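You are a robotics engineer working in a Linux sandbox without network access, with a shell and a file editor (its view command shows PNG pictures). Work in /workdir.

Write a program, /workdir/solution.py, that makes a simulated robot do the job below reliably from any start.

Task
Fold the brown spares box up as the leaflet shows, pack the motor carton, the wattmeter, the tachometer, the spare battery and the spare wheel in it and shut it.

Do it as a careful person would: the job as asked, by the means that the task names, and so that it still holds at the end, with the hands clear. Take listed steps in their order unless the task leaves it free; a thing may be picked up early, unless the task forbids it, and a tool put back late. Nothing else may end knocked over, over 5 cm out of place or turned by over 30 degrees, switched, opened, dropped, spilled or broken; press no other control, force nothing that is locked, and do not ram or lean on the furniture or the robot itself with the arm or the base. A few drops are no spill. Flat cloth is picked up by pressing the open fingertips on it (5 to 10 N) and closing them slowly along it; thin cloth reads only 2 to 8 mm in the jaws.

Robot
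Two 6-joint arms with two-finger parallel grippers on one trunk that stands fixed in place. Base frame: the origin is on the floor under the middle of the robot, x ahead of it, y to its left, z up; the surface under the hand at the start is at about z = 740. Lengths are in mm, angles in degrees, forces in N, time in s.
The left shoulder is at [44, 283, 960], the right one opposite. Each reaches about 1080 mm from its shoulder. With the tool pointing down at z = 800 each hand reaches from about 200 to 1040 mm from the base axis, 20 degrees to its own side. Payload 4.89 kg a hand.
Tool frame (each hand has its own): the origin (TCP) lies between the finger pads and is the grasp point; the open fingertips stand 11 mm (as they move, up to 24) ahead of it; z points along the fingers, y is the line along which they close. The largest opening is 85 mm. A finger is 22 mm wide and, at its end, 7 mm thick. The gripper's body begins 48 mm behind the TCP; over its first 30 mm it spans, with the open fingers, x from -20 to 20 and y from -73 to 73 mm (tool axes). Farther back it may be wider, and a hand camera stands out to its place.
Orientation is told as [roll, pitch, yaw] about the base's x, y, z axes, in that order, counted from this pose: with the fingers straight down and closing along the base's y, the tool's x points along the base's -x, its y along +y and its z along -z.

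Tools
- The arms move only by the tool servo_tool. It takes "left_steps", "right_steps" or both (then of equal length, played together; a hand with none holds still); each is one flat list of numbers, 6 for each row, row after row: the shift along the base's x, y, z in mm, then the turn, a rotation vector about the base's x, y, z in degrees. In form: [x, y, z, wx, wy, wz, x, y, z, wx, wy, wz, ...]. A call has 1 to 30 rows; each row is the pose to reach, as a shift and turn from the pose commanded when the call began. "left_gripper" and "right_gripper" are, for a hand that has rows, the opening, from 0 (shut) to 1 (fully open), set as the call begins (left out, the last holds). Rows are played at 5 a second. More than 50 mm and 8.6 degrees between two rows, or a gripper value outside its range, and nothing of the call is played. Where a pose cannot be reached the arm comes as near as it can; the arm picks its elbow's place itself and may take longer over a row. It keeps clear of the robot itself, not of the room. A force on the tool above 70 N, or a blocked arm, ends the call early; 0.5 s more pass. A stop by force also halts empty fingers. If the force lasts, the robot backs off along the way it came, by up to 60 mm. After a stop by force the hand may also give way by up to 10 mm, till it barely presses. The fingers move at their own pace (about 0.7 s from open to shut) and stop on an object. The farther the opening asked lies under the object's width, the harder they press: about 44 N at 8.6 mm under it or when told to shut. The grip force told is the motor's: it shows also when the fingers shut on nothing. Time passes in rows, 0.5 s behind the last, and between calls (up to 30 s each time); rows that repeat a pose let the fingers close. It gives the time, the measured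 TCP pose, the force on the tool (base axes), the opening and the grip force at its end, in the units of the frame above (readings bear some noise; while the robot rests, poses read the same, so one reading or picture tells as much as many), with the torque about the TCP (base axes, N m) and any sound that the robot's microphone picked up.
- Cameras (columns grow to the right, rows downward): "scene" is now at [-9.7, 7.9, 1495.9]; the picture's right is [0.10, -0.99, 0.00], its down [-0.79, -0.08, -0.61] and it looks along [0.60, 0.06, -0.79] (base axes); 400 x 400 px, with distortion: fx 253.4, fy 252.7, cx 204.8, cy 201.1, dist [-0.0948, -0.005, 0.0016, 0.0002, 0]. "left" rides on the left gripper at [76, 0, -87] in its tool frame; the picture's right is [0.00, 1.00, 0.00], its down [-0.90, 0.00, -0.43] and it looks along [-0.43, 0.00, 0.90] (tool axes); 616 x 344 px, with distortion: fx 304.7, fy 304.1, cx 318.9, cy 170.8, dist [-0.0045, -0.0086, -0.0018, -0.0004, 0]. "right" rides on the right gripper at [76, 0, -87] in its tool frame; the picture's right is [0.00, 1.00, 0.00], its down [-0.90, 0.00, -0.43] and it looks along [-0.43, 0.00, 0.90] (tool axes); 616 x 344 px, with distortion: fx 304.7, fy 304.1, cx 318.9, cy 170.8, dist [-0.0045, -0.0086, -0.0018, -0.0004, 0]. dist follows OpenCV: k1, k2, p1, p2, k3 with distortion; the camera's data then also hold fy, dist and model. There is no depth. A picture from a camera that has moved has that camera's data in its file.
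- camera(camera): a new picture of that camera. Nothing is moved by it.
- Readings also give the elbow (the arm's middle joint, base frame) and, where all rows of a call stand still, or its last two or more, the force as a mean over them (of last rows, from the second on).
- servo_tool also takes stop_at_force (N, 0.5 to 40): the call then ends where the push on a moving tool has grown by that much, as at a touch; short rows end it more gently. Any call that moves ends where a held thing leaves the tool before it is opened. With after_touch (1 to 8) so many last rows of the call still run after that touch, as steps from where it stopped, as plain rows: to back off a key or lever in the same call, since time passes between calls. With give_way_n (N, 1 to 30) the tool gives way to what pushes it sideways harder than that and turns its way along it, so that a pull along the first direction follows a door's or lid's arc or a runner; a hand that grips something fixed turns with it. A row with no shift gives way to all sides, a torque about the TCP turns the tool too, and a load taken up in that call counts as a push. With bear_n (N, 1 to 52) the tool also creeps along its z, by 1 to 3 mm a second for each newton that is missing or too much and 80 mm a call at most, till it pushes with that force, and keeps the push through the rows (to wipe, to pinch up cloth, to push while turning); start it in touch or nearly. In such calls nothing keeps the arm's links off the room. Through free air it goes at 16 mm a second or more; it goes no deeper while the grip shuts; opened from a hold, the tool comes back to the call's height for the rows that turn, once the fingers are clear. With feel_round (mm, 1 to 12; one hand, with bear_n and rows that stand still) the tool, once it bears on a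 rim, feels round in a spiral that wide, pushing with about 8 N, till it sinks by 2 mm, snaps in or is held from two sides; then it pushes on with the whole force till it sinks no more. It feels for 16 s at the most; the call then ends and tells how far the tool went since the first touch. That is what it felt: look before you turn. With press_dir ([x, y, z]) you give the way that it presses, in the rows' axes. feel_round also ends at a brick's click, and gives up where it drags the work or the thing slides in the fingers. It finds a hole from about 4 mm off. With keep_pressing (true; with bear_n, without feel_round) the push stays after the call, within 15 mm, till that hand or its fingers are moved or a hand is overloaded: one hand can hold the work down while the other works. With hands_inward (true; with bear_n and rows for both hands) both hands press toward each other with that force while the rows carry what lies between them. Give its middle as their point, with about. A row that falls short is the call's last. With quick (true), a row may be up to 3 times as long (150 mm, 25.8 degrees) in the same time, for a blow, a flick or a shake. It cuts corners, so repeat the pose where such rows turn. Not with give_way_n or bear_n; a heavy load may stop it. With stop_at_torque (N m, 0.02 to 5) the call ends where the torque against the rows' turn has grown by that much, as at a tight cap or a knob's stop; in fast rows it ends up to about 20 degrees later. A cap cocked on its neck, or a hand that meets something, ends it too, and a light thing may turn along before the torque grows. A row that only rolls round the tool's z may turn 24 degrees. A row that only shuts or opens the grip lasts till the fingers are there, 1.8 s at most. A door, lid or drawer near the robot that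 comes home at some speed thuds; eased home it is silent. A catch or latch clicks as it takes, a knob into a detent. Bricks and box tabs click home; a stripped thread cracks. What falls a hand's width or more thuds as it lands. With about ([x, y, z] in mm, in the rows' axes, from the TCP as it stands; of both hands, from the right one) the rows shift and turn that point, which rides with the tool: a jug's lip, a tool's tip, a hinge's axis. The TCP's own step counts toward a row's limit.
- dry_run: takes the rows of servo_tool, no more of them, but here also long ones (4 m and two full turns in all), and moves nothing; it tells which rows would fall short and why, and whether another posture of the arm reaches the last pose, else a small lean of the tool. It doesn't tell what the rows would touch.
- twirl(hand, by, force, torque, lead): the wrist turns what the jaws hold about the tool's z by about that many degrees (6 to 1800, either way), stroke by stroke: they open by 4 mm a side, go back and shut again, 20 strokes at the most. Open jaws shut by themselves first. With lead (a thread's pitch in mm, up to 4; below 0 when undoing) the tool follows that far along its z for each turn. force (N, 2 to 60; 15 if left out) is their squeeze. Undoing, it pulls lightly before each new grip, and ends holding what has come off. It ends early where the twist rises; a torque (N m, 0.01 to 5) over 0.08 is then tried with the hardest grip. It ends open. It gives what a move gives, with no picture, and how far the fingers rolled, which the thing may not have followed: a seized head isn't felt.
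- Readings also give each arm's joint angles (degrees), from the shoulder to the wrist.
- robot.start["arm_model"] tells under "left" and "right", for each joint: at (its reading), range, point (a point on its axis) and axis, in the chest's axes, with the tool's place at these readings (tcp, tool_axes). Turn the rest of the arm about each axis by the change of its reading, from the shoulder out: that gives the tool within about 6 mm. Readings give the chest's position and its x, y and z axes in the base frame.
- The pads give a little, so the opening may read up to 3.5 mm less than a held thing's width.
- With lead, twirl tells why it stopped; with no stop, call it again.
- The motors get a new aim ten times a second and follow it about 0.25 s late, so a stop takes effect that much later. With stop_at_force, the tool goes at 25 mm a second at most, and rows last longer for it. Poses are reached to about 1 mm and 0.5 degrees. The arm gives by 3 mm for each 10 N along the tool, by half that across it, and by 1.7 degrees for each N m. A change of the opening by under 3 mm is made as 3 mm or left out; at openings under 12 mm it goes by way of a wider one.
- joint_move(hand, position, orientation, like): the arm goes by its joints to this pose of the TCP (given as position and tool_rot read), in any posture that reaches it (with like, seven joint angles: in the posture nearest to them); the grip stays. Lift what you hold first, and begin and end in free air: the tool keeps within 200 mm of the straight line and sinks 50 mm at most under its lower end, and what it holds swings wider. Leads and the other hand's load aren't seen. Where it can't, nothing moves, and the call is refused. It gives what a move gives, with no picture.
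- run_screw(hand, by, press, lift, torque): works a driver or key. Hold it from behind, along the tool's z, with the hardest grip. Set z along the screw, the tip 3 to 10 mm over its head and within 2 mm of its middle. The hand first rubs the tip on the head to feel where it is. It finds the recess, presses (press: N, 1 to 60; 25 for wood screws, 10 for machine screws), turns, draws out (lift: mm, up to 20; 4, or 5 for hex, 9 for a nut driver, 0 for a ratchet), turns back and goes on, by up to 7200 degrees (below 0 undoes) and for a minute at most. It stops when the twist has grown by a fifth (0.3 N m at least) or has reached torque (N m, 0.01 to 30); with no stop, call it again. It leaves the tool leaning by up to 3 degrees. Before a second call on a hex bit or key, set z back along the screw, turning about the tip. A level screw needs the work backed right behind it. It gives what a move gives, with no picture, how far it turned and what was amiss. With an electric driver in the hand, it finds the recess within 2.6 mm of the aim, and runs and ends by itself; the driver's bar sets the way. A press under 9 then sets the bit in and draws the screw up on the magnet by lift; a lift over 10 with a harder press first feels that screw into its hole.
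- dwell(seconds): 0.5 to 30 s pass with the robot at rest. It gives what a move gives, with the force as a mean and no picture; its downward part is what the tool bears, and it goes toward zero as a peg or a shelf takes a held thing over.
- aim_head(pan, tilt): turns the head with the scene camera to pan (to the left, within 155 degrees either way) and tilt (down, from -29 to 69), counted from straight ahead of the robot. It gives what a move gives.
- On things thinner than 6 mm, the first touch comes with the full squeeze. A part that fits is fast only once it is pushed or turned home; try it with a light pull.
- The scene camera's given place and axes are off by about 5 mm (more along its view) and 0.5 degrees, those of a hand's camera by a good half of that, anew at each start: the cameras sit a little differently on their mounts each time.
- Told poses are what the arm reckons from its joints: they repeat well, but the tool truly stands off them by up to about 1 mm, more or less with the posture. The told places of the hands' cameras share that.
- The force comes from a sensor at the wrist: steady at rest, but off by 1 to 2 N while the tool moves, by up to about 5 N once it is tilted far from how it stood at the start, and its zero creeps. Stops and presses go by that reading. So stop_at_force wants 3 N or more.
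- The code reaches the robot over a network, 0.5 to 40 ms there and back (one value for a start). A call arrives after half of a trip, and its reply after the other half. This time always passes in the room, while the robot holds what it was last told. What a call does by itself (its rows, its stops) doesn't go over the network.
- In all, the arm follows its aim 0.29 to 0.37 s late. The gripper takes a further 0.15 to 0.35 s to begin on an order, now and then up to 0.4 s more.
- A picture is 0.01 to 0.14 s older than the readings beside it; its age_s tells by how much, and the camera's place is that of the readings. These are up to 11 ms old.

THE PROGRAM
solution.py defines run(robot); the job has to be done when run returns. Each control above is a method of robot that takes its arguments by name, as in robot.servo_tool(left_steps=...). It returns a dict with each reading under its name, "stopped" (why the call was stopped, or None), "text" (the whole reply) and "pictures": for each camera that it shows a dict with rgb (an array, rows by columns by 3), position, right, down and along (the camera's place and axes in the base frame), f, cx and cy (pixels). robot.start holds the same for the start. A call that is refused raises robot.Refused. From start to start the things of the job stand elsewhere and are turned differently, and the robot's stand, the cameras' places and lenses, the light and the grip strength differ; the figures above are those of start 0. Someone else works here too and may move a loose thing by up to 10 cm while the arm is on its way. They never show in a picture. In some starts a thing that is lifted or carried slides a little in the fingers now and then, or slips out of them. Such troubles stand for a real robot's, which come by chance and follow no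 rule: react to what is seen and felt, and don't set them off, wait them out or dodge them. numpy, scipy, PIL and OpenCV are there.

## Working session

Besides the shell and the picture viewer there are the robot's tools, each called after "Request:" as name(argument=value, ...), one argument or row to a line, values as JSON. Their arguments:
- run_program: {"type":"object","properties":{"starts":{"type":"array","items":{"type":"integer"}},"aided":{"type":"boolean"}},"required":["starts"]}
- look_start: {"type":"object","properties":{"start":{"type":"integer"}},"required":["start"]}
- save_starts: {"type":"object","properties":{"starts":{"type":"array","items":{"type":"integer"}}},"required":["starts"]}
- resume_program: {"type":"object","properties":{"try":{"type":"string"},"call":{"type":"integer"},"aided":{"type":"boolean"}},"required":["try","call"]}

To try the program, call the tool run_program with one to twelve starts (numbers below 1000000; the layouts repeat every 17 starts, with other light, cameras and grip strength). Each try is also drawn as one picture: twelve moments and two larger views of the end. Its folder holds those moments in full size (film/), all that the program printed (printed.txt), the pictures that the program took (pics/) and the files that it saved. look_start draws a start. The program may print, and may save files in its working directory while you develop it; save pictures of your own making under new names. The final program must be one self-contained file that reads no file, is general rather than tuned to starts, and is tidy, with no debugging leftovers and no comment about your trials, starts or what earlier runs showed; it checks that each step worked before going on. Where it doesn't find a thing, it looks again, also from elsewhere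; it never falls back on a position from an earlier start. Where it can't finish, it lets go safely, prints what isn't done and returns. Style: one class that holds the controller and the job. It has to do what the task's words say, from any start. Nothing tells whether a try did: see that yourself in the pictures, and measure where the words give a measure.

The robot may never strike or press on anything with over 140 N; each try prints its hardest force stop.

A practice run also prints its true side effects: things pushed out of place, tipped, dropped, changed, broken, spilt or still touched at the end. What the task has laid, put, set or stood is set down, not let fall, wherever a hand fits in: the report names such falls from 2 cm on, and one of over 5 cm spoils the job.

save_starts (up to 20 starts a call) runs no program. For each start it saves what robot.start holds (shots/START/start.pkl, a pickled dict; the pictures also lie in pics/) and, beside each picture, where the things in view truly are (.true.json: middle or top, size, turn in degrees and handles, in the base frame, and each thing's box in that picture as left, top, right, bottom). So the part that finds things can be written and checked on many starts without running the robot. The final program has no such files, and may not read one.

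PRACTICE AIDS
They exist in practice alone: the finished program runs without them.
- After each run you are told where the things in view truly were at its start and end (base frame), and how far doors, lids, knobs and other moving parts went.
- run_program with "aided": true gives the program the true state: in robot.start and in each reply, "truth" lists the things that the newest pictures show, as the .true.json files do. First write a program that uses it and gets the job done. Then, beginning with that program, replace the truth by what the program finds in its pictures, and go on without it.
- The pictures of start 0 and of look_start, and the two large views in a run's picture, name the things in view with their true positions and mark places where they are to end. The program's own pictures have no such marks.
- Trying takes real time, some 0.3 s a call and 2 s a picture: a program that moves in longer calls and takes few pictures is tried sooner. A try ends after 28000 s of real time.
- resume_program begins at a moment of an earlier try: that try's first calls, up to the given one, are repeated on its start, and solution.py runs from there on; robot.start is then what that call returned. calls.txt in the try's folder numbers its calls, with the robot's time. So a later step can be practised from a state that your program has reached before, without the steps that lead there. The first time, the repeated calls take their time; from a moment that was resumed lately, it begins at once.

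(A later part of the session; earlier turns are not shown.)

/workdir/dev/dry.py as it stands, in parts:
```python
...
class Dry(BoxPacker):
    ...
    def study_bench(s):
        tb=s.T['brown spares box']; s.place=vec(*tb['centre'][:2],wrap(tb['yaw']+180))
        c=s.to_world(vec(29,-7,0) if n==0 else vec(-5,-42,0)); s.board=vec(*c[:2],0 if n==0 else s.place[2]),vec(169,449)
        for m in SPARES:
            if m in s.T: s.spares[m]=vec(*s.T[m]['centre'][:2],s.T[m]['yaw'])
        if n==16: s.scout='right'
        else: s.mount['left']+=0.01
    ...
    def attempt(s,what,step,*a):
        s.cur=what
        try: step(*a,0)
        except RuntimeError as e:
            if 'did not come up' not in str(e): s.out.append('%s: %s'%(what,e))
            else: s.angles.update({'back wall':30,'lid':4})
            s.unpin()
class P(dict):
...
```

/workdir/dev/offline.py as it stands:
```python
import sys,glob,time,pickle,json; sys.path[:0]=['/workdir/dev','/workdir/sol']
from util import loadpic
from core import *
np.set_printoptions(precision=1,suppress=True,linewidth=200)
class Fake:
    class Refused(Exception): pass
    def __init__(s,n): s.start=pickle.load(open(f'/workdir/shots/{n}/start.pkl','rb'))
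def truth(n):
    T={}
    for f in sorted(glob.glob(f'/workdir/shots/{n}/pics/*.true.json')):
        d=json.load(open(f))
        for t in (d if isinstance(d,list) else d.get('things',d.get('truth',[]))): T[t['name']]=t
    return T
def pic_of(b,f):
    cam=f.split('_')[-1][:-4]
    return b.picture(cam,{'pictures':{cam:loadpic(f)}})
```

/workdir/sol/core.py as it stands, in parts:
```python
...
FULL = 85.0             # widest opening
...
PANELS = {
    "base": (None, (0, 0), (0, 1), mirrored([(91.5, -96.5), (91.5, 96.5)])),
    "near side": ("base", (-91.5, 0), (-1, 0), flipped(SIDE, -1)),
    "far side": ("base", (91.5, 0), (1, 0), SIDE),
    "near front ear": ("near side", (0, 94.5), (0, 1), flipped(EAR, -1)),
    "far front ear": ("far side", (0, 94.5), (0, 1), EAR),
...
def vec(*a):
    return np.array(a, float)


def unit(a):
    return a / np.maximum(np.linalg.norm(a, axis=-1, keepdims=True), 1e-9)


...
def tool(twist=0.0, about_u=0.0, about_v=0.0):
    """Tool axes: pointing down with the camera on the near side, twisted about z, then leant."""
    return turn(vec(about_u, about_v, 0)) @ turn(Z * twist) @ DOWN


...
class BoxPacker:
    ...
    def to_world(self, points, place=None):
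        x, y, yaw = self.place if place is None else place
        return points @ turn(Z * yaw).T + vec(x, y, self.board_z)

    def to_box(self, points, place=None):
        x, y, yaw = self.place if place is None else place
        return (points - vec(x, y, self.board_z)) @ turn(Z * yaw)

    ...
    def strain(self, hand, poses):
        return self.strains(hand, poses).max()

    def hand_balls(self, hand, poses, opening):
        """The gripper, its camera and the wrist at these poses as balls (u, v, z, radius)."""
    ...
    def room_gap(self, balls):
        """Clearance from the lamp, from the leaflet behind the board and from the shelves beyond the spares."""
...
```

```bash
cd /workdir; cat dev/dry.py; cat dev/wrap.py; cat dev/mk.py; cat dev/lg.sh
```

```text
# dry simulation: perfect robot without physics, to catch plain errors and look at the plans
exec(open('/workdir/dev/offline.py').read())
import traceback
class Dry(BoxPacker):
    def __init__(s,n):
        super().__init__(Fake(n)); s.T=truth(n); s.op={h:85. for h in HANDS}; s.worst={}; s.rows=0; s.cur=''; s.out=[]
    def measured(s,h): return s.command[h] if hasattr(s,'command') else super().measured(h)
    def opening(s,h): return s.op[h]
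    def force(s,h): return s.fake_force
    fake_force=vec(0,0,30)
    def move(s,hand,path,opening=None,step=40,spin=8,hold=0,**o):
        rows=s.between([s.aim(hand)]+path,step,spin); s.rows+=len(rows)+hold+2.5
        if opening is not None: s.op[hand]=opening
        who=traceback.extract_stack(limit=3)
        if who[1].name=='slide_box' and opening==0: s.op[hand]=3
        if who[0].name=='pick_spare' and opening==0: s.op[hand]=SPARES[s.item][3][1]
        st=s.strain(hand,rows); g=s.gap(s.hand_balls(hand,rows,s.op[hand]),s.hand_balls(OTHER[hand],[s.aim(OTHER[hand])],s.op[OTHER[hand]]))
        if st>9: s.out.append('%s:%s strain %.0f'%(s.cur,hand[0],st))
        rg=s.room_gap(s.hand_balls(hand,rows,s.op[hand]))
        if rg<0:
            B=s.hand_balls(hand,rows,s.op[hand]); i=np.argmin([s.room_gap(x[None]) for x in B]); s.out.append('%s:%s ROOM %.0f ball %d %s'%(s.cur,hand[0],rg,i%24,s.to_box(s.to_world(B[i,:3]),s.board[0]).round()))
        if g<5: s.out.append('%s:%s gap %.0f'%(s.cur,hand[0],g))
        s.command[hand]=s.tcp_of(*rows[-1]); s.clicks=2
        if 'bear_n' in o and 'keep_pressing' not in o:
            p,R=s.command[hand]; s.command[hand]=p+vec(*o['press_dir'])*7,R
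            s.fake_force=-10*vec(*o['press_dir'])@turn(Z*s.place[2])+30*Z
        return False
    def study_bench(s):
        tb=s.T['brown spares box']; s.place=vec(*tb['centre'][:2],wrap(tb['yaw']+180))
        c=s.to_world(vec(29,-7,0) if n==0 else vec(-5,-42,0)); s.board=vec(*c[:2],0 if n==0 else s.place[2]),vec(169,449)
        for m in SPARES:
            if m in s.T: s.spares[m]=vec(*s.T[m]['centre'][:2],s.T[m]['yaw'])
        if n==16: s.scout='right'
        else: s.mount['left']+=0.01
    def picture(s,c,r=None): return None
    def bright_discs(s,p): s.lamp=s.to_world(vec(145,505,247),s.board[0]); return []
    def pick_spare(s,name):
        s.item=name; r=super().pick_spare(name); s.out.append('%s%s'%(name.split()[-1][:4],tool_angles(s.aim(s.scout)[1]).round().astype(int))); return r
    def let_go(s,h):
        s.spares[s.item]=vec(*s.to_world(s.aim(h)[0])[:2],tool_angles(s.aim(h)[1])[0]+s.place[2]); s.T[s.item]=dict(centre=s.spares[s.item],yaw=s.spares[s.item][2])
        if 'way' in s.cur: s.out.append('aside%s'%s.to_box(s.to_world(s.aim(h)[0]),s.board[0])[:2].round())
        super().let_go(h)
    def fit_box(s,*a,**k): pass
    def borne_out(s,*a): return True
    def agreement(s,*a): return 100,0
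    def project(s,pic,p): return p
    def sample(s,*a): return np.ones(1)
    def note_spares(s,pic):
        for m in SPARES:
            if m not in s.spares: s.spares[m]=vec(*s.T[m]['centre'][:2],s.T[m]['yaw'])
        return s.spares
    def check_folded(s,hand,rests,v):
        s.angles.update(rests); s.survey(hand,[((0, v, 220), -90 if v > 0 else 90)])
    def check_packed(s,names):
        s.survey(s.scout,TRAY_VIEWS)
        for m in names: s.spares[m]=vec(*s.to_world(vec(*SPARES[m][4],0))[:2],SPARES[m][5]+s.place[2])
    def find_spare(s,*a): return None
    def plan_pin(s,*a,**k):
        p=super().plan_pin(*a,**k); s.pins.append('%s%s%s'%(a[0][0],p[0][:2].round().astype(int),tool_angles(p[1]).round().astype(int))); return p
    def lock_tabs(s,h,w): s.out.append('way%d'%w); super().lock_tabs(h,w)
    def best_place(s,*a):
        p=super().best_place(*a); s.out.append('to%s%+.0f'%(s.to_box(vec(*p[:2],0),s.board[0])[:2].round(),p[2]-s.board[0][2]) if p is not s.place else 'stay'); return p
    def attempt(s,what,step,*a):
        s.cur=what
        try: step(*a,0)
        except RuntimeError as e:
            if 'did not come up' not in str(e): s.out.append('%s: %s'%(what,e))
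            else: s.angles.update({'back wall':30,'lid':4})
            s.unpin()
class P(dict):
    def __missing__(s,k): return None
Dry.picture=lambda s,c,r=None:P()
for n in map(int,sys.argv[1:]):
    t=time.time(); b=Dry(n); b.pins=[]; b.run(); print(n,'time %.0f cpu %.0f'%(b.rows/5,time.time()-t),*dict.fromkeys(b.out),sep=' | '); print('    ',*b.pins)


# ---------------- development wrapper
import pickle, base64, traceback, time
np.set_printoptions(precision=1, suppress=True, linewidth=220)
KEEP = ('shoulder', 'home', 'mount', 'board_z', 'board', 'place', 'angles', 'slack', 'spares', 'scout', 'lamp', 'pinning')
SHORT = lambda n: ''.join(w[0] for w in n.replace('brown spares box ', '').split()).upper()
class Dev(BoxPacker):
    def __init__(s, robot):
        s.log = open('log.txt', 'w'); s.T = {}; s.first = 0
        if RESUME:
            st = pickle.loads(base64.b64decode(RESUME))
            if 'arm_model' not in robot.start:
                robot.start['arm_model'] = {h: {'point': [[0, 0, 0]]} for h in HANDS}
        super().__init__(robot)
        if RESUME:
            s.first = st.pop('index'); s.__dict__.update(st)
    def say(s, *a): print(*a, file=s.log, flush=True)
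    def truth(s, r):
        T = {t['name']: t for t in r.get('truth', []) or []}
        s.T.update(T); b = T.get('brown spares box')
        out = ''
        if b:
            out = 'err%s tilt%s ' % (vec(*(s.place[:2] - b['centre'][:2]), wrap(s.place[2] - b['yaw'] - 180)), b['tilt'])
        out += ' '.join('%s=%.0f' % (SHORT(n), t['now']) for n, t in sorted(T.items()) if 'now' in t and abs(t['now']) >= 0.5)
        return out
    def move(s, hand, path, opening=None, **k):
        try:
            return super().move(hand, path, opening, **k)
        finally:
            fr = traceback.extract_stack(limit=6)
            who = [f.name for f in fr if f.name not in ('move', 'stay', 'shift', 'travel')][-1]
            extra = [l[:110] for l in s.state['text'].split('\n') if not l.startswith(('time_s', 'left_', 'right_', 'chest', 'head', 'left joints', 'right joints', 'truth', 'stops so far', 'hardest press'))]
            s.say('%3d %5.1f %-14s %s tip%s F%s o%.1f' % (s.robot._n, s.state['time_s'], who[:14], hand[0].upper(), s.tip(hand), s.force(hand), s.opening(hand)), *extra, '|', s.truth(s.state))
    def picture(s, camera, reply=None):
        s.last = reply or s.robot.camera(camera=camera)
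        s.say('%3d PIC %s' % (s.robot._n, camera))
        return super().picture(camera, s.last)
    def fit_box(s, pics, *a, **k):
        super().fit_box(pics, *a, **k)
        s.say('    FIT', s.place, tuple(map(int, s.agreement(pics[0]))), ' '.join('%s=%.0f' % (SHORT(n), s.angles[n]) for n in s.slack), '|', s.truth(s.last))
    def note_spares(s, pic):
        f = super().note_spares(pic); s.truth(s.last)
        s.say('    SPARES', *['%s%s' % (m.split()[-1][:4], s.spare_in_box(m)[0][:2]) + ('e%s' % np.r_[p[:2] - s.T[m]['centre'][:2], wrap(p[2] - s.T[m]['yaw'], 180)] if m in s.T else '') for m, p in f.items()])
        return f
    def plan_pin(s, *a, **k):
        p = super().plan_pin(*a, **k); s.say('    PIN', a[0], p[0], tool_angles(p[1]), 'strain %.0f' % s.strain(a[0], [p])); return p
    def best_place(s, *a):
        p = super().best_place(*a); s.say('    PLACE', p, 'by', s.to_box(vec(*p[:2], 0))[:2], 'on board', s.to_box(vec(*p[:2], 0), s.board[0])[:2], round(p[2] - s.board[0][2]), s.in_the_way(p, a[1])); return p
    def find_lamp(s, t):
        super().find_lamp(t); s.say('    LAMP', s.to_box(s.lamp, s.board[0]))
    def grasp_pose(s, name, z):
        r = super().grasp_pose(name, z); s.say('    GRASP', r[0][0], tool_angles(r[0][1]), 'room %.0f' % s.room_gap(s.hand_balls(s.scout, [r[0]], 60))); return r
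    def steps(s):
        s.names = [x[0] for x in super().steps()]
        return super().steps()[s.first:LAST]
    def attempt(s, what, step, *args):
        i = s.names.index(what) if what in s.names else -1
        st = {k: getattr(s, k) for k in KEEP if hasattr(s, k)}; st['index'] = i
        pickle.dump((s.robot._n, st), open('state%02d.pkl' % i, 'wb'))
        s.say('==== %d %s (call %d)' % (i, what, s.robot._n))
        def logged(*a):
            try: return step(*a)
            except Exception as e:
                s.say('!!!!', repr(e)); raise
        return super().attempt(what, logged, *args)
def run(robot):
    d = Dev(robot)
    d.run()
    print('t=%.0f' % d.state['time_s'])
"""mk.py [last=N] [from=rundir:index] [final] -> solution.py"""
import sys,pickle,base64,glob
a=dict(x.split('=') if '=' in x else (x,1) for x in sys.argv[1:])
src=open('/workdir/sol/core.py').read()
if 'final' not in a:
    res=''
    if 'from' in a:
        d,i=a['from'].split(':'); d=glob.glob(f'/workdir/runs/{d}*')[0]
        n,st=pickle.load(open(glob.glob(f'{d}/**/state{int(i):02d}.pkl',recursive=True)[0],'rb'))
        res=base64.b64encode(pickle.dumps(st)).decode(); print('resume',d.split('/')[-1],'call',n)
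    src+=f'\n\nRESUME = {res!r}\nLAST = {a.get("last")}\n'+open('/workdir/dev/wrap.py').read()
    if 'extra' in a: src+=open(a['extra']).read()
open('/workdir/solution.py','w').write(src)
#!/bin/bash
# lg.sh run step [from] [to] [drop-regex]
f=$(ls -d /workdir/runs/$1*/ | head -1)log.txt
awk -v a="==== $2 " 'index($0,"====")==1{p=(index($0,a)==1)} p' $f | sed -E "s/stopped in row[^|]*left the tool[^|]*/LEFT /; s/stopped in row[^|]*/STOP /; s/tilt0 //; s/(${5:-ZZZ})=[-0-9]* ?//g" | cut -c1-210 | sed -n "${3:-1},${4:-200}p"
```

```bash
cd /workdir; cat dev/t_lamp2.py; ls runs | tail -30; ls runs/046_start14 runs/046_start14/pics; cat dev/scan16.py
```

```text
import pickle,numpy as np,cv2,sys,glob
sys.path.insert(0,'/workdir/sol')
from core import *
from PIL import Image
np.set_printoptions(precision=0,suppress=True)
M=Image.new('RGB',(616*3,344*2))
for r,n in enumerate((14,0,13,9)):
    place,board,mount,pics=pickle.load(open(glob.glob(f'/workdir/runs/046_start{n}/**/lamp.pkl',recursive=True)[0],'rb'))
    rays=[]
    for j,p in enumerate(pics):
        if r<2 and j: M.paste(Image.fromarray(p['rgb']),(616*(j-1),344*r))
        rgb=p['rgb'].astype(int); m=(rgb.min(2)>225).astype(np.uint8)
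        k,lab,stats,cen=cv2.connectedComponentsWithStats(m)
        lens=np.array([[p['f'],0,p['cx']],[0,p['fy'],p['cy']],[0,0,1]])
        for i in range(1,k):
            w,h,a=stats[i,2:5]
            if (j or cen[i][0]<200) and (400 if j else 70)<a<6000 and abs(w-h)<0.25*w and a>0.6*w*h:
                f=cv2.undistortPoints(cen[i].reshape(1,1,2),lens,np.array(p['dist'],float))[0,0]
                d=unit(np.column_stack([p['right'],p['down'],p['along']])@np.r_[f,1])
                R=turn(Z*board[0][2]); e=(np.array(p['position'])-np.r_[board[0][:2],755])@R; d=d@R
                rays.append((e,d)); print('  ',n,j,cen[i],a)
    P=[np.eye(3)-np.outer(d,d) for e,d in rays]
    x=np.linalg.solve(sum(P),sum(p@e for p,(e,d) in zip(P,rays))); print(n,'lamp in board frame',x,[int(np.linalg.norm(p@(x-e))) for p,(e,d) in zip(P,rays)],board)
M.save('/workdir/pics/m.png')
033_start1
034_start1
035_start1
036_start1
037_start1
038_start0
038_start13
038_start14
038_start16
038_start4
038_start7
039_start0
039_start1
039_start13
039_start4
040_start4
041_start4
042_start13
042_start14
042_start2
042_start3
042_start5
042_start7
043_start14
044_start2
045_start2
046_start0
046_start13
046_start14
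046_start9
runs/046_start14:
calls.txt
film
film.png
lamp.pkl
log.txt
pics
printed.txt
solution.py

runs/046_start14/pics:
000_left.json
000_left.png
000_right.json
000_right.png
000_scene.json
000_scene.png
002_right.json
002_right.png
005_right.json
005_right.png
007_right.json
007_right.png
010_right.json
010_right.png
012_right.json
012_right.png
020_left.json
020_left.png
023_left.json
023_left.png
025_left.json
025_left.png
028_left.json
028_left.png
030_scene.json
030_scene.png
032_left.json
032_left.png
035_left.json
035_left.png
037_left.json
037_left.png
import sys; args=sys.argv[1:]; sys.argv=sys.argv[:1]
exec(open('/workdir/dev/dry.py').read())
import copy
n=16
b=Dry(n); b.pins=[]; b.study_bench(); b.spares={}
print('shoulders in board frame',{h:b.to_box(b.shoulder[h],b.board[0]).round() for h in HANDS})
A1={'near side':85}; A2=dict(A1,**{'far side':85}); A3=dict(A2,**{'near front ear':83,'far front ear':83}); A4=dict(A3,**{'near back ear':83,'far back ear':83})
A5=dict(A4,**{"front wall": 89.5, "wall top": 85, "inner wall": 95}); A6=dict(A5,**{'near wing':94}); A7=dict(A6,**{'far wing':94}); A8=dict(A7,flap=68); A9=dict(A8,**{'back wall':35,'lid':7})
S={'near':({},'fold_side',('near side',)),'far':(A1,'fold_side',('far side',)),'fears':(A2,'fold_ears',('front',)),'bears':(A3,'fold_ears',('back',)),
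   'front':(A4,'fold_front_wall',()),'back':(A5,'fold_back_wall',()),'nwing':(A5,'fold_wing',('near wing',)),'fwing':(A6,'fold_wing',('far wing',)),'flap':(A7,'fold_flap',()),'stand':(A8,'stand_lid_up',()),'shut':(A9,'shut_lid',())}
Dry.survey=lambda s,*a:P()
Dry.check_folded=lambda s,*a:None
yaw=float(args[0]); hand=args[1]
US=(-130,-115,-100,-85,-70); VS=(240,270,300,330)
for name in args[2:] or S:
    A,f,a=S[name]; print(name,'u:',US)
    for v in VS:
        row=[]
        for u in US:
            b.place=vec(*b.to_world(vec(u,v,0),b.board[0])[:2],b.board[0][2]+yaw); b.angles=dict(dict.fromkeys(PANELS,0.),**A); b.out=[]; b.pinning=None; b.scout=hand
            b.command=dict(b.home)
            b.attempt(name,getattr(b,f),*a)
            st=[(int(o.split()[-1]),o.split(':')[1][0]) for o in b.out if 'strain' in o]; g=[int(o.split()[-1]) for o in b.out if ' gap' in o]
            row.append('%-9s'%('NOROOM' if any('no room' in o for o in b.out) else 'MEET' if any('meet' in o for o in b.out) else ('%s%d'%max(st)[::-1] if st else 'ok')+(' g%d'%min(g) if g else '')))
        print('  v=%3d '%v,*row)
```

```bash
cd /workdir; tail -30 runs/046_start14/solution.py; python3 dev/t_lamp2.py; python3 - <<'E'
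from PIL import Image
M=Image.new('RGB',(1600,800))
for i,n in enumerate((0,2,5,7,9,13,14,16)):
    M.paste(Image.open(f'/workdir/shots/{n}/pics/000_scene.png'),(400*(i%4),400*(i//4)))
M.save('/workdir/pics/m2.png')
E
```

```text
        p = super().plan_pin(*a, **k); s.say('    PIN', a[0], p[0], tool_angles(p[1]), 'strain %.0f' % s.strain(a[0], [p])); return p
    def best_place(s, *a):
        p = super().best_place(*a); s.say('    PLACE', p, s.to_box(vec(*p[:2], 0))[:2]); return p
    def steps(s):
        s.names = [x[0] for x in super().steps()]
        return super().steps()[s.first:LAST]
    def attempt(s, what, step, *args):
        i = s.names.index(what) if what in s.names else -1
        st = {k: getattr(s, k) for k in KEEP if hasattr(s, k)}; st['index'] = i
        pickle.dump((s.robot._n, st), open('state%02d.pkl' % i, 'wb'))
        s.say('==== %d %s (call %d)' % (i, what, s.robot._n))
        def logged(*a):
            try: return step(*a)
            except Exception as e:
                s.say('!!!!', repr(e)); raise
        return super().attempt(what, logged, *args)
def run(robot):
    d = Dev(robot)
    d.run()
    print('t=%.0f' % d.state['time_s'])
def run(robot):
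    d = Dev(robot); d.study_bench()
    d.travel('left', (vec(-100, 150, 200), tool(0)), FULL)
    out = [d.picture('scene')]
    for tip, look in ((vec(-120, 150, 200), vec(300, 330, 0)), (vec(60, 150, 200), vec(100, 330, 0)), (vec(-120, 330, 180), vec(300, 170, 0))):
        az = np.degrees(np.arctan2(look[1], look[0])); ax = turn(Z * az) @ V
        d.travel('left', (tip, tool(az, *(-50 * ax)[:2])), FULL)
        out.append(d.picture('left'))
    pickle.dump((d.place, d.board, d.mount, [{k: v for k, v in p.items() if k not in ('red', 'hsv', 'green', 'card')} for p in out]), open('lamp.pkl', 'wb'))
    d.travel('left', (vec(-100, 150, 200), tool(0)), FULL)
   14 1 [336. 270.] 513
   14 2 [329. 273.] 715
   14 3 [323. 290.] 851
14 lamp in board frame [151. 531. 247.] [0, 0, 0] (array([ 622., -124.,    0.]), array([169., 448.]))
   0 2 [288. 273.] 573
   0 3 [321. 285.] 600
0 lamp in board frame [140. 561. 251.] [0, 0] (array([ 634., -156.,    0.]), array([168., 448.]))
   13 1 [325. 270.] 572
   13 2 [319. 275.] 827
   13 3 [307. 293.] 985
13 lamp in board frame [160. 509. 248.] [0, 0, 0] (array([780., -61.,   1.]), array([169., 448.]))
   9 1 [352. 268.] 515
   9 2 [345. 270.] 673
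   9 3 [346. 288.] 924
9 lamp in board frame [137. 557. 245.] [0, 0, 0] (array([ 676., -151.,   -2.]), array([169., 446.]))
```

View /workdir/pics/m.png

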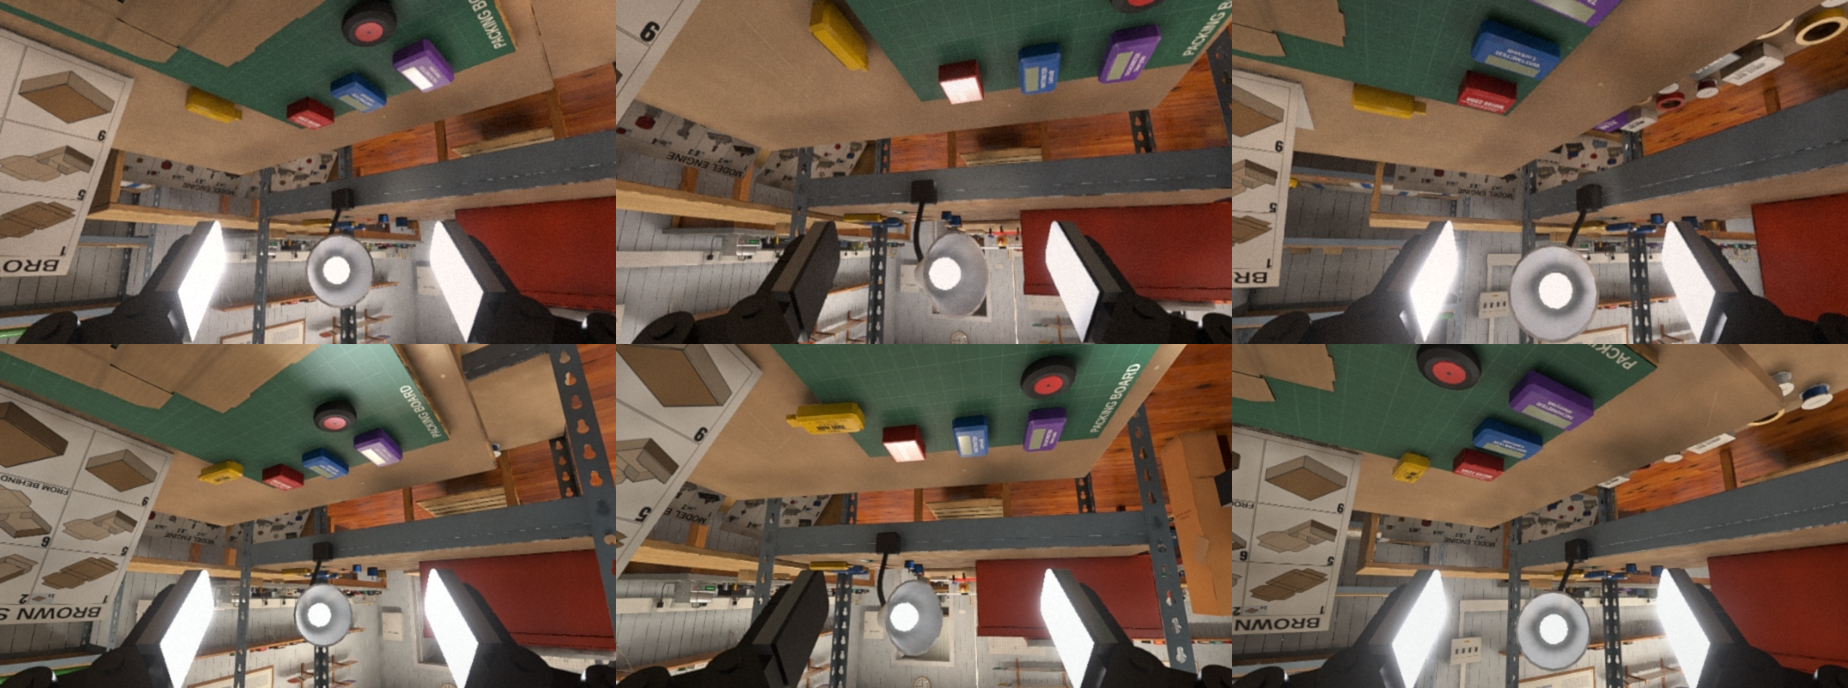

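View /workdir/pics/m2.png

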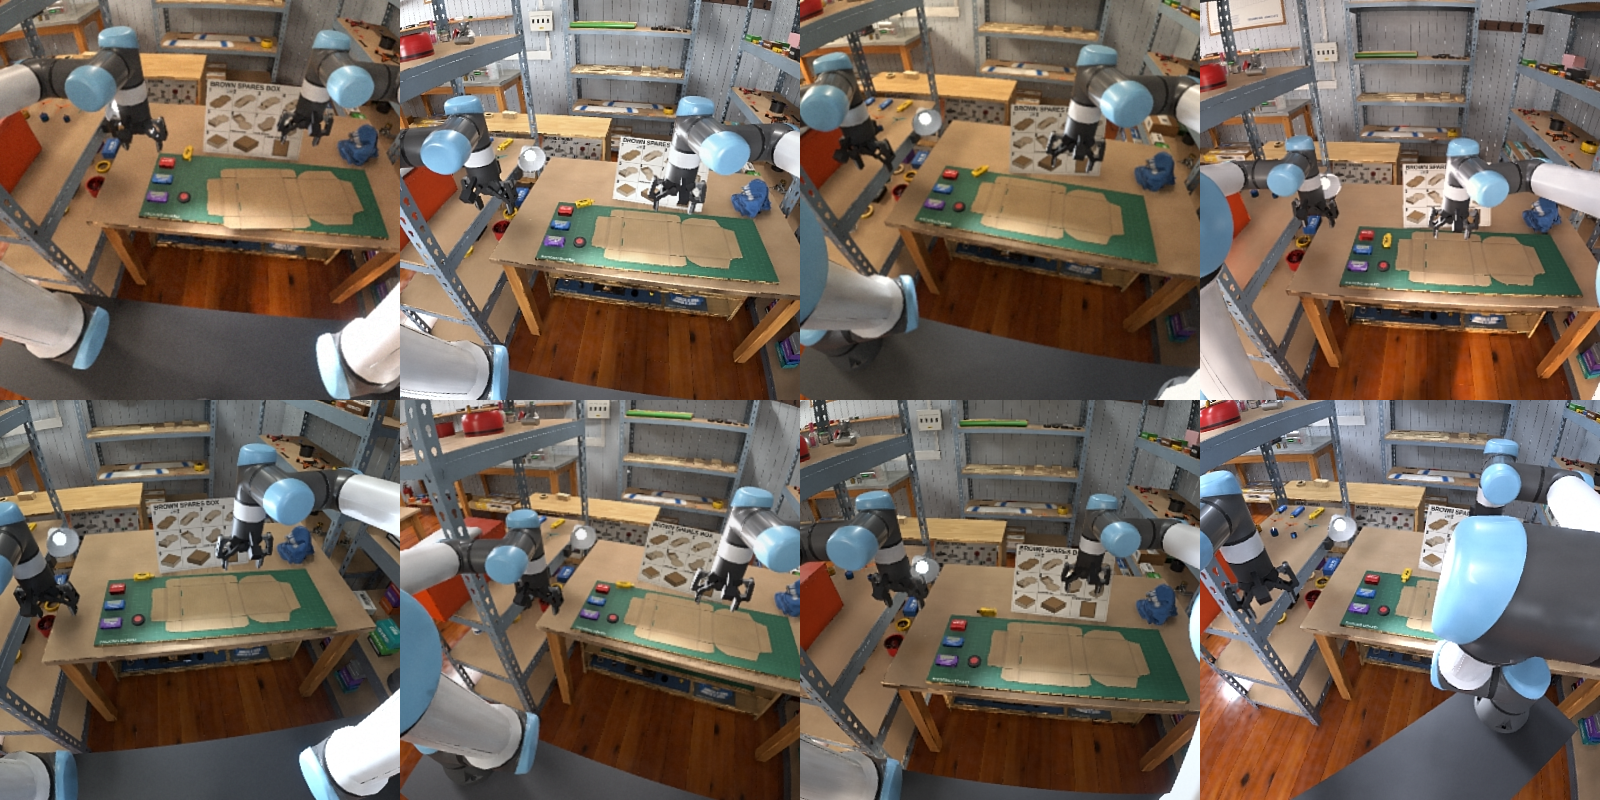

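```bash
cd /workdir/dev; cat > t_lv.py <<'E'
import sys; args=sys.argv[1:]; sys.argv=sys.argv[:1]
exec(open('/workdir/dev/dry.py').read())
for n in (0,2,5,7,8,13,14,16):
    b=Dry(n); b.pins=[]; b.study_bench(); b.lamp=b.to_world(vec(145,505,247),b.board[0])
    middle, half = b.board
    corner = b.to_box(b.to_world(vec(*half, 0) + 70 * V, middle))
    print(n,b.scout,b.to_box(b.shoulder[b.scout],middle).round())
    for v in (100,150,200,250):
        row=[]
        for u in (-160,-120,-60,0,60,120):
            tip=vec(u,v,200); way = unit((corner - tip) * vec(1, 1, 0)); twist = np.degrees(np.arctan2(way[1], way[0]))
            pose=(tip,tool(twist,50*way[1],-50*way[0]))
            row.append('%4.0f/%-4.0f'%(b.strain(b.scout,[pose]),b.room_gap(b.hand_balls(b.scout,[pose],FULL))))
        print('   v',v,*row)
E
python3 t_lv.py
```

```text
0 left [-574.  575.  205.]
   v 100 -131/246  -132/252  -130/261   -86/264   -34/201    25/139 
   v 150 -155/196  -157/203  -155/215  -146/228   -90/208   -25/145 
   v 200 -184/146  -187/155  -187/169  -179/184  -149/199   -79/151 
   v 250 -220/97   -225/109  -226/125  -218/142  -199/158  -136/158 
2 left [-662.  523.  205.]
   v 100 -198/230  -192/242  -137/260   -69/218     6/154    85/92  
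   v 150 -234/191  -227/203  -190/221  -117/219   -37/155    49/92  
   v 200 -274/154  -267/167  -243/185  -167/203   -81/156    14/92  
   v 250 -226/129  -267/132  -293/150  -217/168  -127/158   -23/93  
5 left [-612.  405.  205.]
   v 100 -225/261  -219/275  -205/281  -185/218  -109/154   -27/92  
   v 150 -216/228  -256/243  -242/262  -217/219  -149/155   -60/92  
   v 200 -162/200  -205/214  -276/232  -255/221  -190/156   -92/92  
   v 250 -110/176  -154/188  -228/204  -299/187  -230/158  -124/93  
7 left [-678.  579.  205.]
   v 100 -178/216  -142/227   -83/245   -16/218    57/154   134/92  
   v 150 -220/174  -200/186  -137/204   -66/219    13/155    97/92  
   v 200 -259/135  -251/147  -192/165  -117/184   -33/156    60/92  
   v 250 -278/118  -295/110  -247/128  -170/146   -81/158    22/93  
8 left [-592.  545.  205.]
   v 100 -171/214  -167/226  -156/244   -96/218   -26/154    49/92  
   v 150 -204/170  -200/184  -187/204  -148/219   -71/155    11/92  
   v 200 -244/129  -240/144  -224/165  -200/185  -119/156   -27/92  
   v 250 -198/101  -235/107  -270/128  -242/149  -169/158   -66/93  
13 left [-711.  495.  205.]
   v 100 -220/247  -190/258  -125/275   -54/218    24/154   106/92  
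   v 150 -257/210  -242/222  -175/238  -100/219   -17/155    72/92  
   v 200 -296/176  -288/187  -223/204  -146/220   -58/156    39/92  
   v 250 -244/150  -288/154  -271/170  -192/186  -100/158     5/93  
14 left [-563.  543.  205.]
   v 100 -162/210  -159/222  -150/241  -114/218   -45/154    28/92  
   v 150 -194/165  -191/179  -179/200  -161/219   -92/155   -11/92  
   v 200 -234/122  -231/138  -217/160  -194/181  -140/156   -50/92  
   v 250 -180/92   -216/100  -264/123  -236/145  -191/158   -90/93  
16 right [-397. -135.  205.]
   v 100   95/387    63/345     1/281   -74/218  -156/154  -209/92  
   v 150   52/364    31/337   -18/283   -83/219  -162/155  -241/92  
   v 200   -0/330   -12/301   -46/261  -101/221  -173/156  -261/92  
   v 250  -60/284   -65/268   -86/224  -126/187  -189/158  -275/93  
```

```bash
cd /workdir/dev; python3 dry.py 0 5 7 14 16 2>&1 | cut -c1-1800
```

```text
The box is folded, packed and shut.
0 | time 695 cpu 3 | stay | way1 | to[-31.  31.]+0 | cart[-90  32   0] | watt[-90   8   0] | tach[-90   8   0] | pack the spare battery:l ROOM -7 ball 17 [237. 245. 260.] | batt[-6 16 15] | whee[-60   0   0]
     l[35 65][  0 -25   0] l[-30  65][  0 -25   0] r[  0 -65][ 0 20  0] r[  0 -65][ 0 20  0] l[ 0 30][  0 -20   0] l[ 0 30][  0 -20   0] r[  0 -50][ 0 20  0] l[ -8 -22][-45 -20   0] l[  0 -25][  0 -20   0] l[  10 -195][  0 -20   0] l[  -2 -189][  0 -20   0] l[   0 -235][-45 -20   0] l[  0 -25][  0 -30   0]
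The box is folded, packed and shut.
5 | time 666 cpu 3 | to[-7. 16.]+0 | way1 | stay | cart[ 90   0 -10] | watt[-90   0   0] | tach[-90   0   0] | batt[-32   0   0] | whee[-60   0   0]
     l[35 65][  0 -25   0] l[-30  65][  0 -25   0] r[  0 -65][ 0 20  0] r[  0 -65][ 0 20  0] l[ 0 30][  0 -20   0] l[ 0 30][  0 -20   0] r[  0 -50][ 0 20  0] l[ -8 -22][-45 -20   0] l[  0 -25][  0 -20   0] l[  10 -195][  0 -20   0] l[  -2 -189][  0 -20   0] l[   0 -235][ 45 -20   0] l[  0 -25][  0 -30   0]
The box is folded, packed and shut.
7 | time 706 cpu 3 | look for the lamp:l ROOM -58 ball 20 [-221.  617.  478.] | look for the lamp:l strain 20 | to[-7. 16.]+10 | way-1 | to[-55.  91.]+0 | cart[-90  32   0] | watt[-90   8   0] | tach[-90   8   0] | batt[0 0 0] | whee[-60   0   0]
     l[35 65][  0 -25   0] l[-30  65][  0 -25   0] r[  0 -65][ 0 20  0] r[  0 -65][ 0 20  0] l[ 0 30][  0 -20   0] l[ 0 30][  0 -20   0] r[  0 -50][ 0 20  0] l[ -8 -22][-45 -20   0] l[  0 -25][  0 -20   0] l[  10 -195][  0 -20   0] l[  -2 -189][  0 -20   0] l[   0 -235][ 45 -20   0] l[  0 -25][  0 -30   0]
The box is folded, packed and shut.
14 | time 664 cpu 3 | look for the lamp:l ROOM -15 ball 20 [-243.  574.  550.] | stay | way1 | cart[ 90   0 -10] | watt[-90   0   0] | tach[-90   0   0] | batt[-90  16  -5] | whee[-60   0   0]
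     l[35 65][  0 -25   0] l[-30  65][  0 -25   0] r[  0 -65][ 0 20  0] r[  0 -65][ 0 20  0] l[ 0 30][  0 -20   0] l[ 0 30][  0 -20   0] r[  0 -50][ 0 20  0] l[ -8 -22][-45 -20   0] l[  0 -25][  0 -20   0] l[  10 -195][  0 -20   0] l[  -2 -189][  0 -20   0] l[   0 -235][-45 -20   0] l[  0 -25][  0 -30   0]
The box is folded, packed and shut.
16 | time 838 cpu 5 | to[-103.  121.]+30 | whee[-60   0   0] | aside[ 111. -401.] | fold the near back ear:l gap -21 | fold and lock the front wall:l strain 14 | fold and lock the front wall:l strain 12 | fold and lock the front wall:l strain 10 | way-1 | fold and lock the front wall:l strain 13 | to[-91. 331.]+10 | make way for the lid:l strain 20 | watt[60  0  0] | aside[   1. -401.] | tach[60  0  0] | aside[-109. -401.] | fold the near wing:l ROOM -26 ball 20 [-353.  585.  409.] | stand the lid up:l ROOM -31 ball 20 [-356.  590.  346.] | pack the motor carton:l ROOM -31 ball 20 [-356.  590.  375.] | cart[ 80  -2 -10] | watt[-100    0    0] | tach[-100    0    0] | batt[-14   0   0] | shut the lid:l ROOM -111 ball 20 [-267.  670.  318.] | shut the lid:l ROOM -108 ball 20 [-266.  667.  255.] | shut the lid:l ROOM -91 ball 20 [-260.  650.  312.] | shut the lid:l ROOM -91 ball 20 [-260.  650.  337.]
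     l[ 0 85][  0 -28 -28] l[-30  65][  0 -25   0] r[  0 -65][ 0 20  0] l[-22   0][  0   0 -40] l[ 0 30][  0 -20   0] l[ 0 30][  0 -20   0] r[  0 -50][ 0 20  0] l[ -8 -22][-45 -20   0] l[  0 -25][  0 -20   0] l[  10 -195][-90 -26 -15] l[ -38 -198][  0 -17 -10] l[   0 -225][  0 -21 -21] l[  0 -25][  0 -29  -8]
```

```bash
cd /workdir/dev; nproc; cat > scan16.py <<'E'
import sys; args=sys.argv[1:]; sys.argv=sys.argv[:1]
exec(open('/workdir/dev/dry.py').read())
import copy, re, multiprocessing as mp
n=16
b=Dry(n); b.pins=[]; b.study_bench(); b.spares={}; b.lamp=b.to_world(vec(145,520,247),b.board[0])
A1={'near side':85}; A2=dict(A1,**{'far side':85}); A3=dict(A2,**{'near front ear':83,'far front ear':83}); A4=dict(A3,**{'near back ear':83,'far back ear':83})
A5=dict(A4,**{"front wall": 89.5, "wall top": 85, "inner wall": 95}); A6=dict(A5,**{'near wing':94}); A7=dict(A6,**{'far wing':94}); A8=dict(A7,flap=68); A9=dict(A8,**{'back wall':35,'lid':7})
S={'far':(A1,'fold_side',('far side',)),'nfe':(A2,'fold_ear',('near front ear',)),'ffe':(A2,'fold_ear',('far front ear',)),'nbe':(A3,'fold_ear',('near back ear',)),'fbe':(A3,'fold_ear',('far back ear',)),
   'front':(A4,'fold_front_wall',()),'back':(A5,'fold_back_wall',()),'lay':(A5,'lay_lid_back',()),'nwing':(A5,'fold_wing',('near wing',)),'fwing':(A6,'fold_wing',('far wing',)),'flap':(A7,'fold_flap',()),'stand':(A8,'stand_lid_up',()),'shut':(A9,'shut_lid',())}
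Dry.survey=lambda s,*a:P()
Dry.check_folded=lambda s,*a:None
def one(job):
    yaw,u,v=job; res=[]
    for name in args[3:] or S:
        A,f,a=S[name]
        b.place=vec(*b.to_world(vec(u,v,0),b.board[0])[:2],b.board[0][2]+yaw); b.angles=dict(dict.fromkeys(PANELS,0.),**A); b.out=[]; b.pinning=None; b.scout='right'
        b.command=dict(b.home); b.command['left']=b.shoulder['left']+vec(330,0,60),b.home['left'][1]
        b.attempt(name,getattr(b,f),*a)
        st=[(int(o.split()[-1]),o.split(':')[1][0]) for o in b.out if 'strain' in o]; g=[int(o.split()[-1]) for o in b.out if ' gap' in o]
        ro=[int(re.search(r'ROOM (-?\d+)',o)[1]) for o in b.out if 'ROOM' in o]
        t='NOROOM' if any('no room' in o for o in b.out) else 'MEET' if any('meet' in o for o in b.out) else ('%s%d'%max(st)[::-1] if st else '')+('g%d'%min(g) if g else '')+('R%d'%min(ro) if ro else '')
        if t: res.append(name+':'+t)
    return job,res
jobs=list(itertools.product(*[eval(a) for a in args[:3]]))
with mp.Pool(4) as p:
    for job,res in p.map(one,jobs): print(job,*res)
E
OMP_NUM_THREADS=1 python3 scan16.py "(15,30,40)" "(-110,-85)" "(170,210,250,290)"
```

```text
2
(15, -110, 170) nbe:r20 front:l22 nwing:r47 shut:R-5
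(15, -110, 210) front:l18R-9 nwing:r43 shut:R-23
(15, -110, 250) front:l24R-27 nwing:r32 shut:R-45
(15, -110, 290) nbe:R-6 fbe:R-6 front:l31R-55 nwing:r15 shut:R-71
(15, -85, 170) front:l46 nwing:NOROOM shut:R-6
(15, -85, 210) front:l39R-8 nwing:r18 shut:R-24
(15, -85, 250) far:R-7 front:l34R-37 shut:R-53
(15, -85, 290) far:R-1 nbe:R-13 fbe:R-13 front:l31R-59 shut:R-78
(30, -110, 170) nwing:NOROOM flap:NOROOM
(30, -110, 210)
(30, -110, 250) front:R-8 fwing:l10 shut:R-14
(30, -110, 290) front:R-42 shut:R-39
(30, -85, 170) front:l20 nwing:NOROOM fwing:NOROOM flap:NOROOM
(30, -85, 210) front:l13 nwing:NOROOM fwing:R-8 flap:NOROOM shut:R-3
(30, -85, 250) front:R-8 fwing:R-8 shut:R-25
(30, -85, 290) far:R-7 front:R-43 back:R-9 fwing:R-8 shut:R-49
(40, -110, 170) back:R-40 nwing:NOROOM fwing:NOROOM flap:NOROOM stand:R-34 shut:R-42
(40, -110, 210) ffe:R-14 back:R-49 nwing:NOROOM fwing:R-10 flap:NOROOM stand:R-46 shut:R-60
(40, -110, 250) ffe:R-29 back:R-63 fwing:R-10 flap:NOROOM stand:R-46 shut:R-69
(40, -110, 290) ffe:R-48 front:R-26 back:R-75 fwing:R-10 stand:R-46 shut:R-69
(40, -85, 170) ffe:NOROOM back:R-54 nwing:NOROOM fwing:NOROOM flap:NOROOM stand:R-47 shut:R-58
(40, -85, 210) ffe:NOROOM back:R-73 nwing:NOROOM fwing:NOROOM flap:NOROOM stand:R-59 shut:R-76
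(40, -85, 250) back:R-80 nwing:NOROOM fwing:R-35 flap:NOROOM stand:R-71 shut:R-94
(40, -85, 290) front:R-27 back:R-80 nwing:NOROOM fwing:R-35 flap:NOROOM stand:R-71 shut:R-94
```

```bash
cd /workdir/dev; OMP_NUM_THREADS=1 python3 scan16.py "(20,25,30,35)" "(-125,-110,-98)" "(195,215,235)"
```

```text
(20, -125, 195) nbe:r10 nwing:r34 shut:R-5
(20, -125, 215) nwing:r31 shut:R-11
(20, -125, 235) front:R-9 nwing:r27 shut:R-27
(20, -110, 195) nwing:r19 shut:R-7
(20, -110, 215) front:R-3 nwing:r16 shut:R-16
(20, -110, 235) front:R-10 nwing:r12 shut:R-27
(20, -98, 195) front:l20 shut:R-7
(20, -98, 215) front:l17R-8 shut:R-22
(20, -98, 235) front:l14R-11 shut:R-28
(25, -125, 195)
(25, -125, 215) shut:R-4
(25, -125, 235) front:R-3 shut:R-11
(25, -110, 195)
(25, -110, 215) shut:R-5
(25, -110, 235) front:R-4 shut:R-21
(25, -98, 195) front:l12 shut:R-2
(25, -98, 215) shut:R-6
(25, -98, 235) front:R-3 shut:R-21
(30, -125, 195)
(30, -125, 215)
(30, -125, 235) shut:R-1
(30, -110, 195)
(30, -110, 215)
(30, -110, 235) shut:R-9
(30, -98, 195) nwing:NOROOM flap:NOROOM
(30, -98, 215)
(30, -98, 235) shut:R-13
(35, -125, 195) ffe:R-3 shut:R-9
(35, -125, 215) ffe:R-16 back:R-3 shut:R-13
(35, -125, 235) ffe:R-19 back:R-15 shut:R-13
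(35, -110, 195) back:R-10 flap:NOROOM stand:R-6 shut:R-19
(35, -110, 215) back:R-13 flap:NOROOM stand:R-6 shut:R-28
(35, -110, 235) back:R-18 stand:R-6 shut:R-28
(35, -98, 195) back:R-22 nwing:NOROOM fwing:R-10 flap:NOROOM stand:R-11 shut:R-23
(35, -98, 215) back:R-22 nwing:NOROOM fwing:R-10 flap:NOROOM stand:R-18 shut:R-31
(35, -98, 235) back:R-30 fwing:R-10 flap:NOROOM stand:R-18 shut:R-40
```

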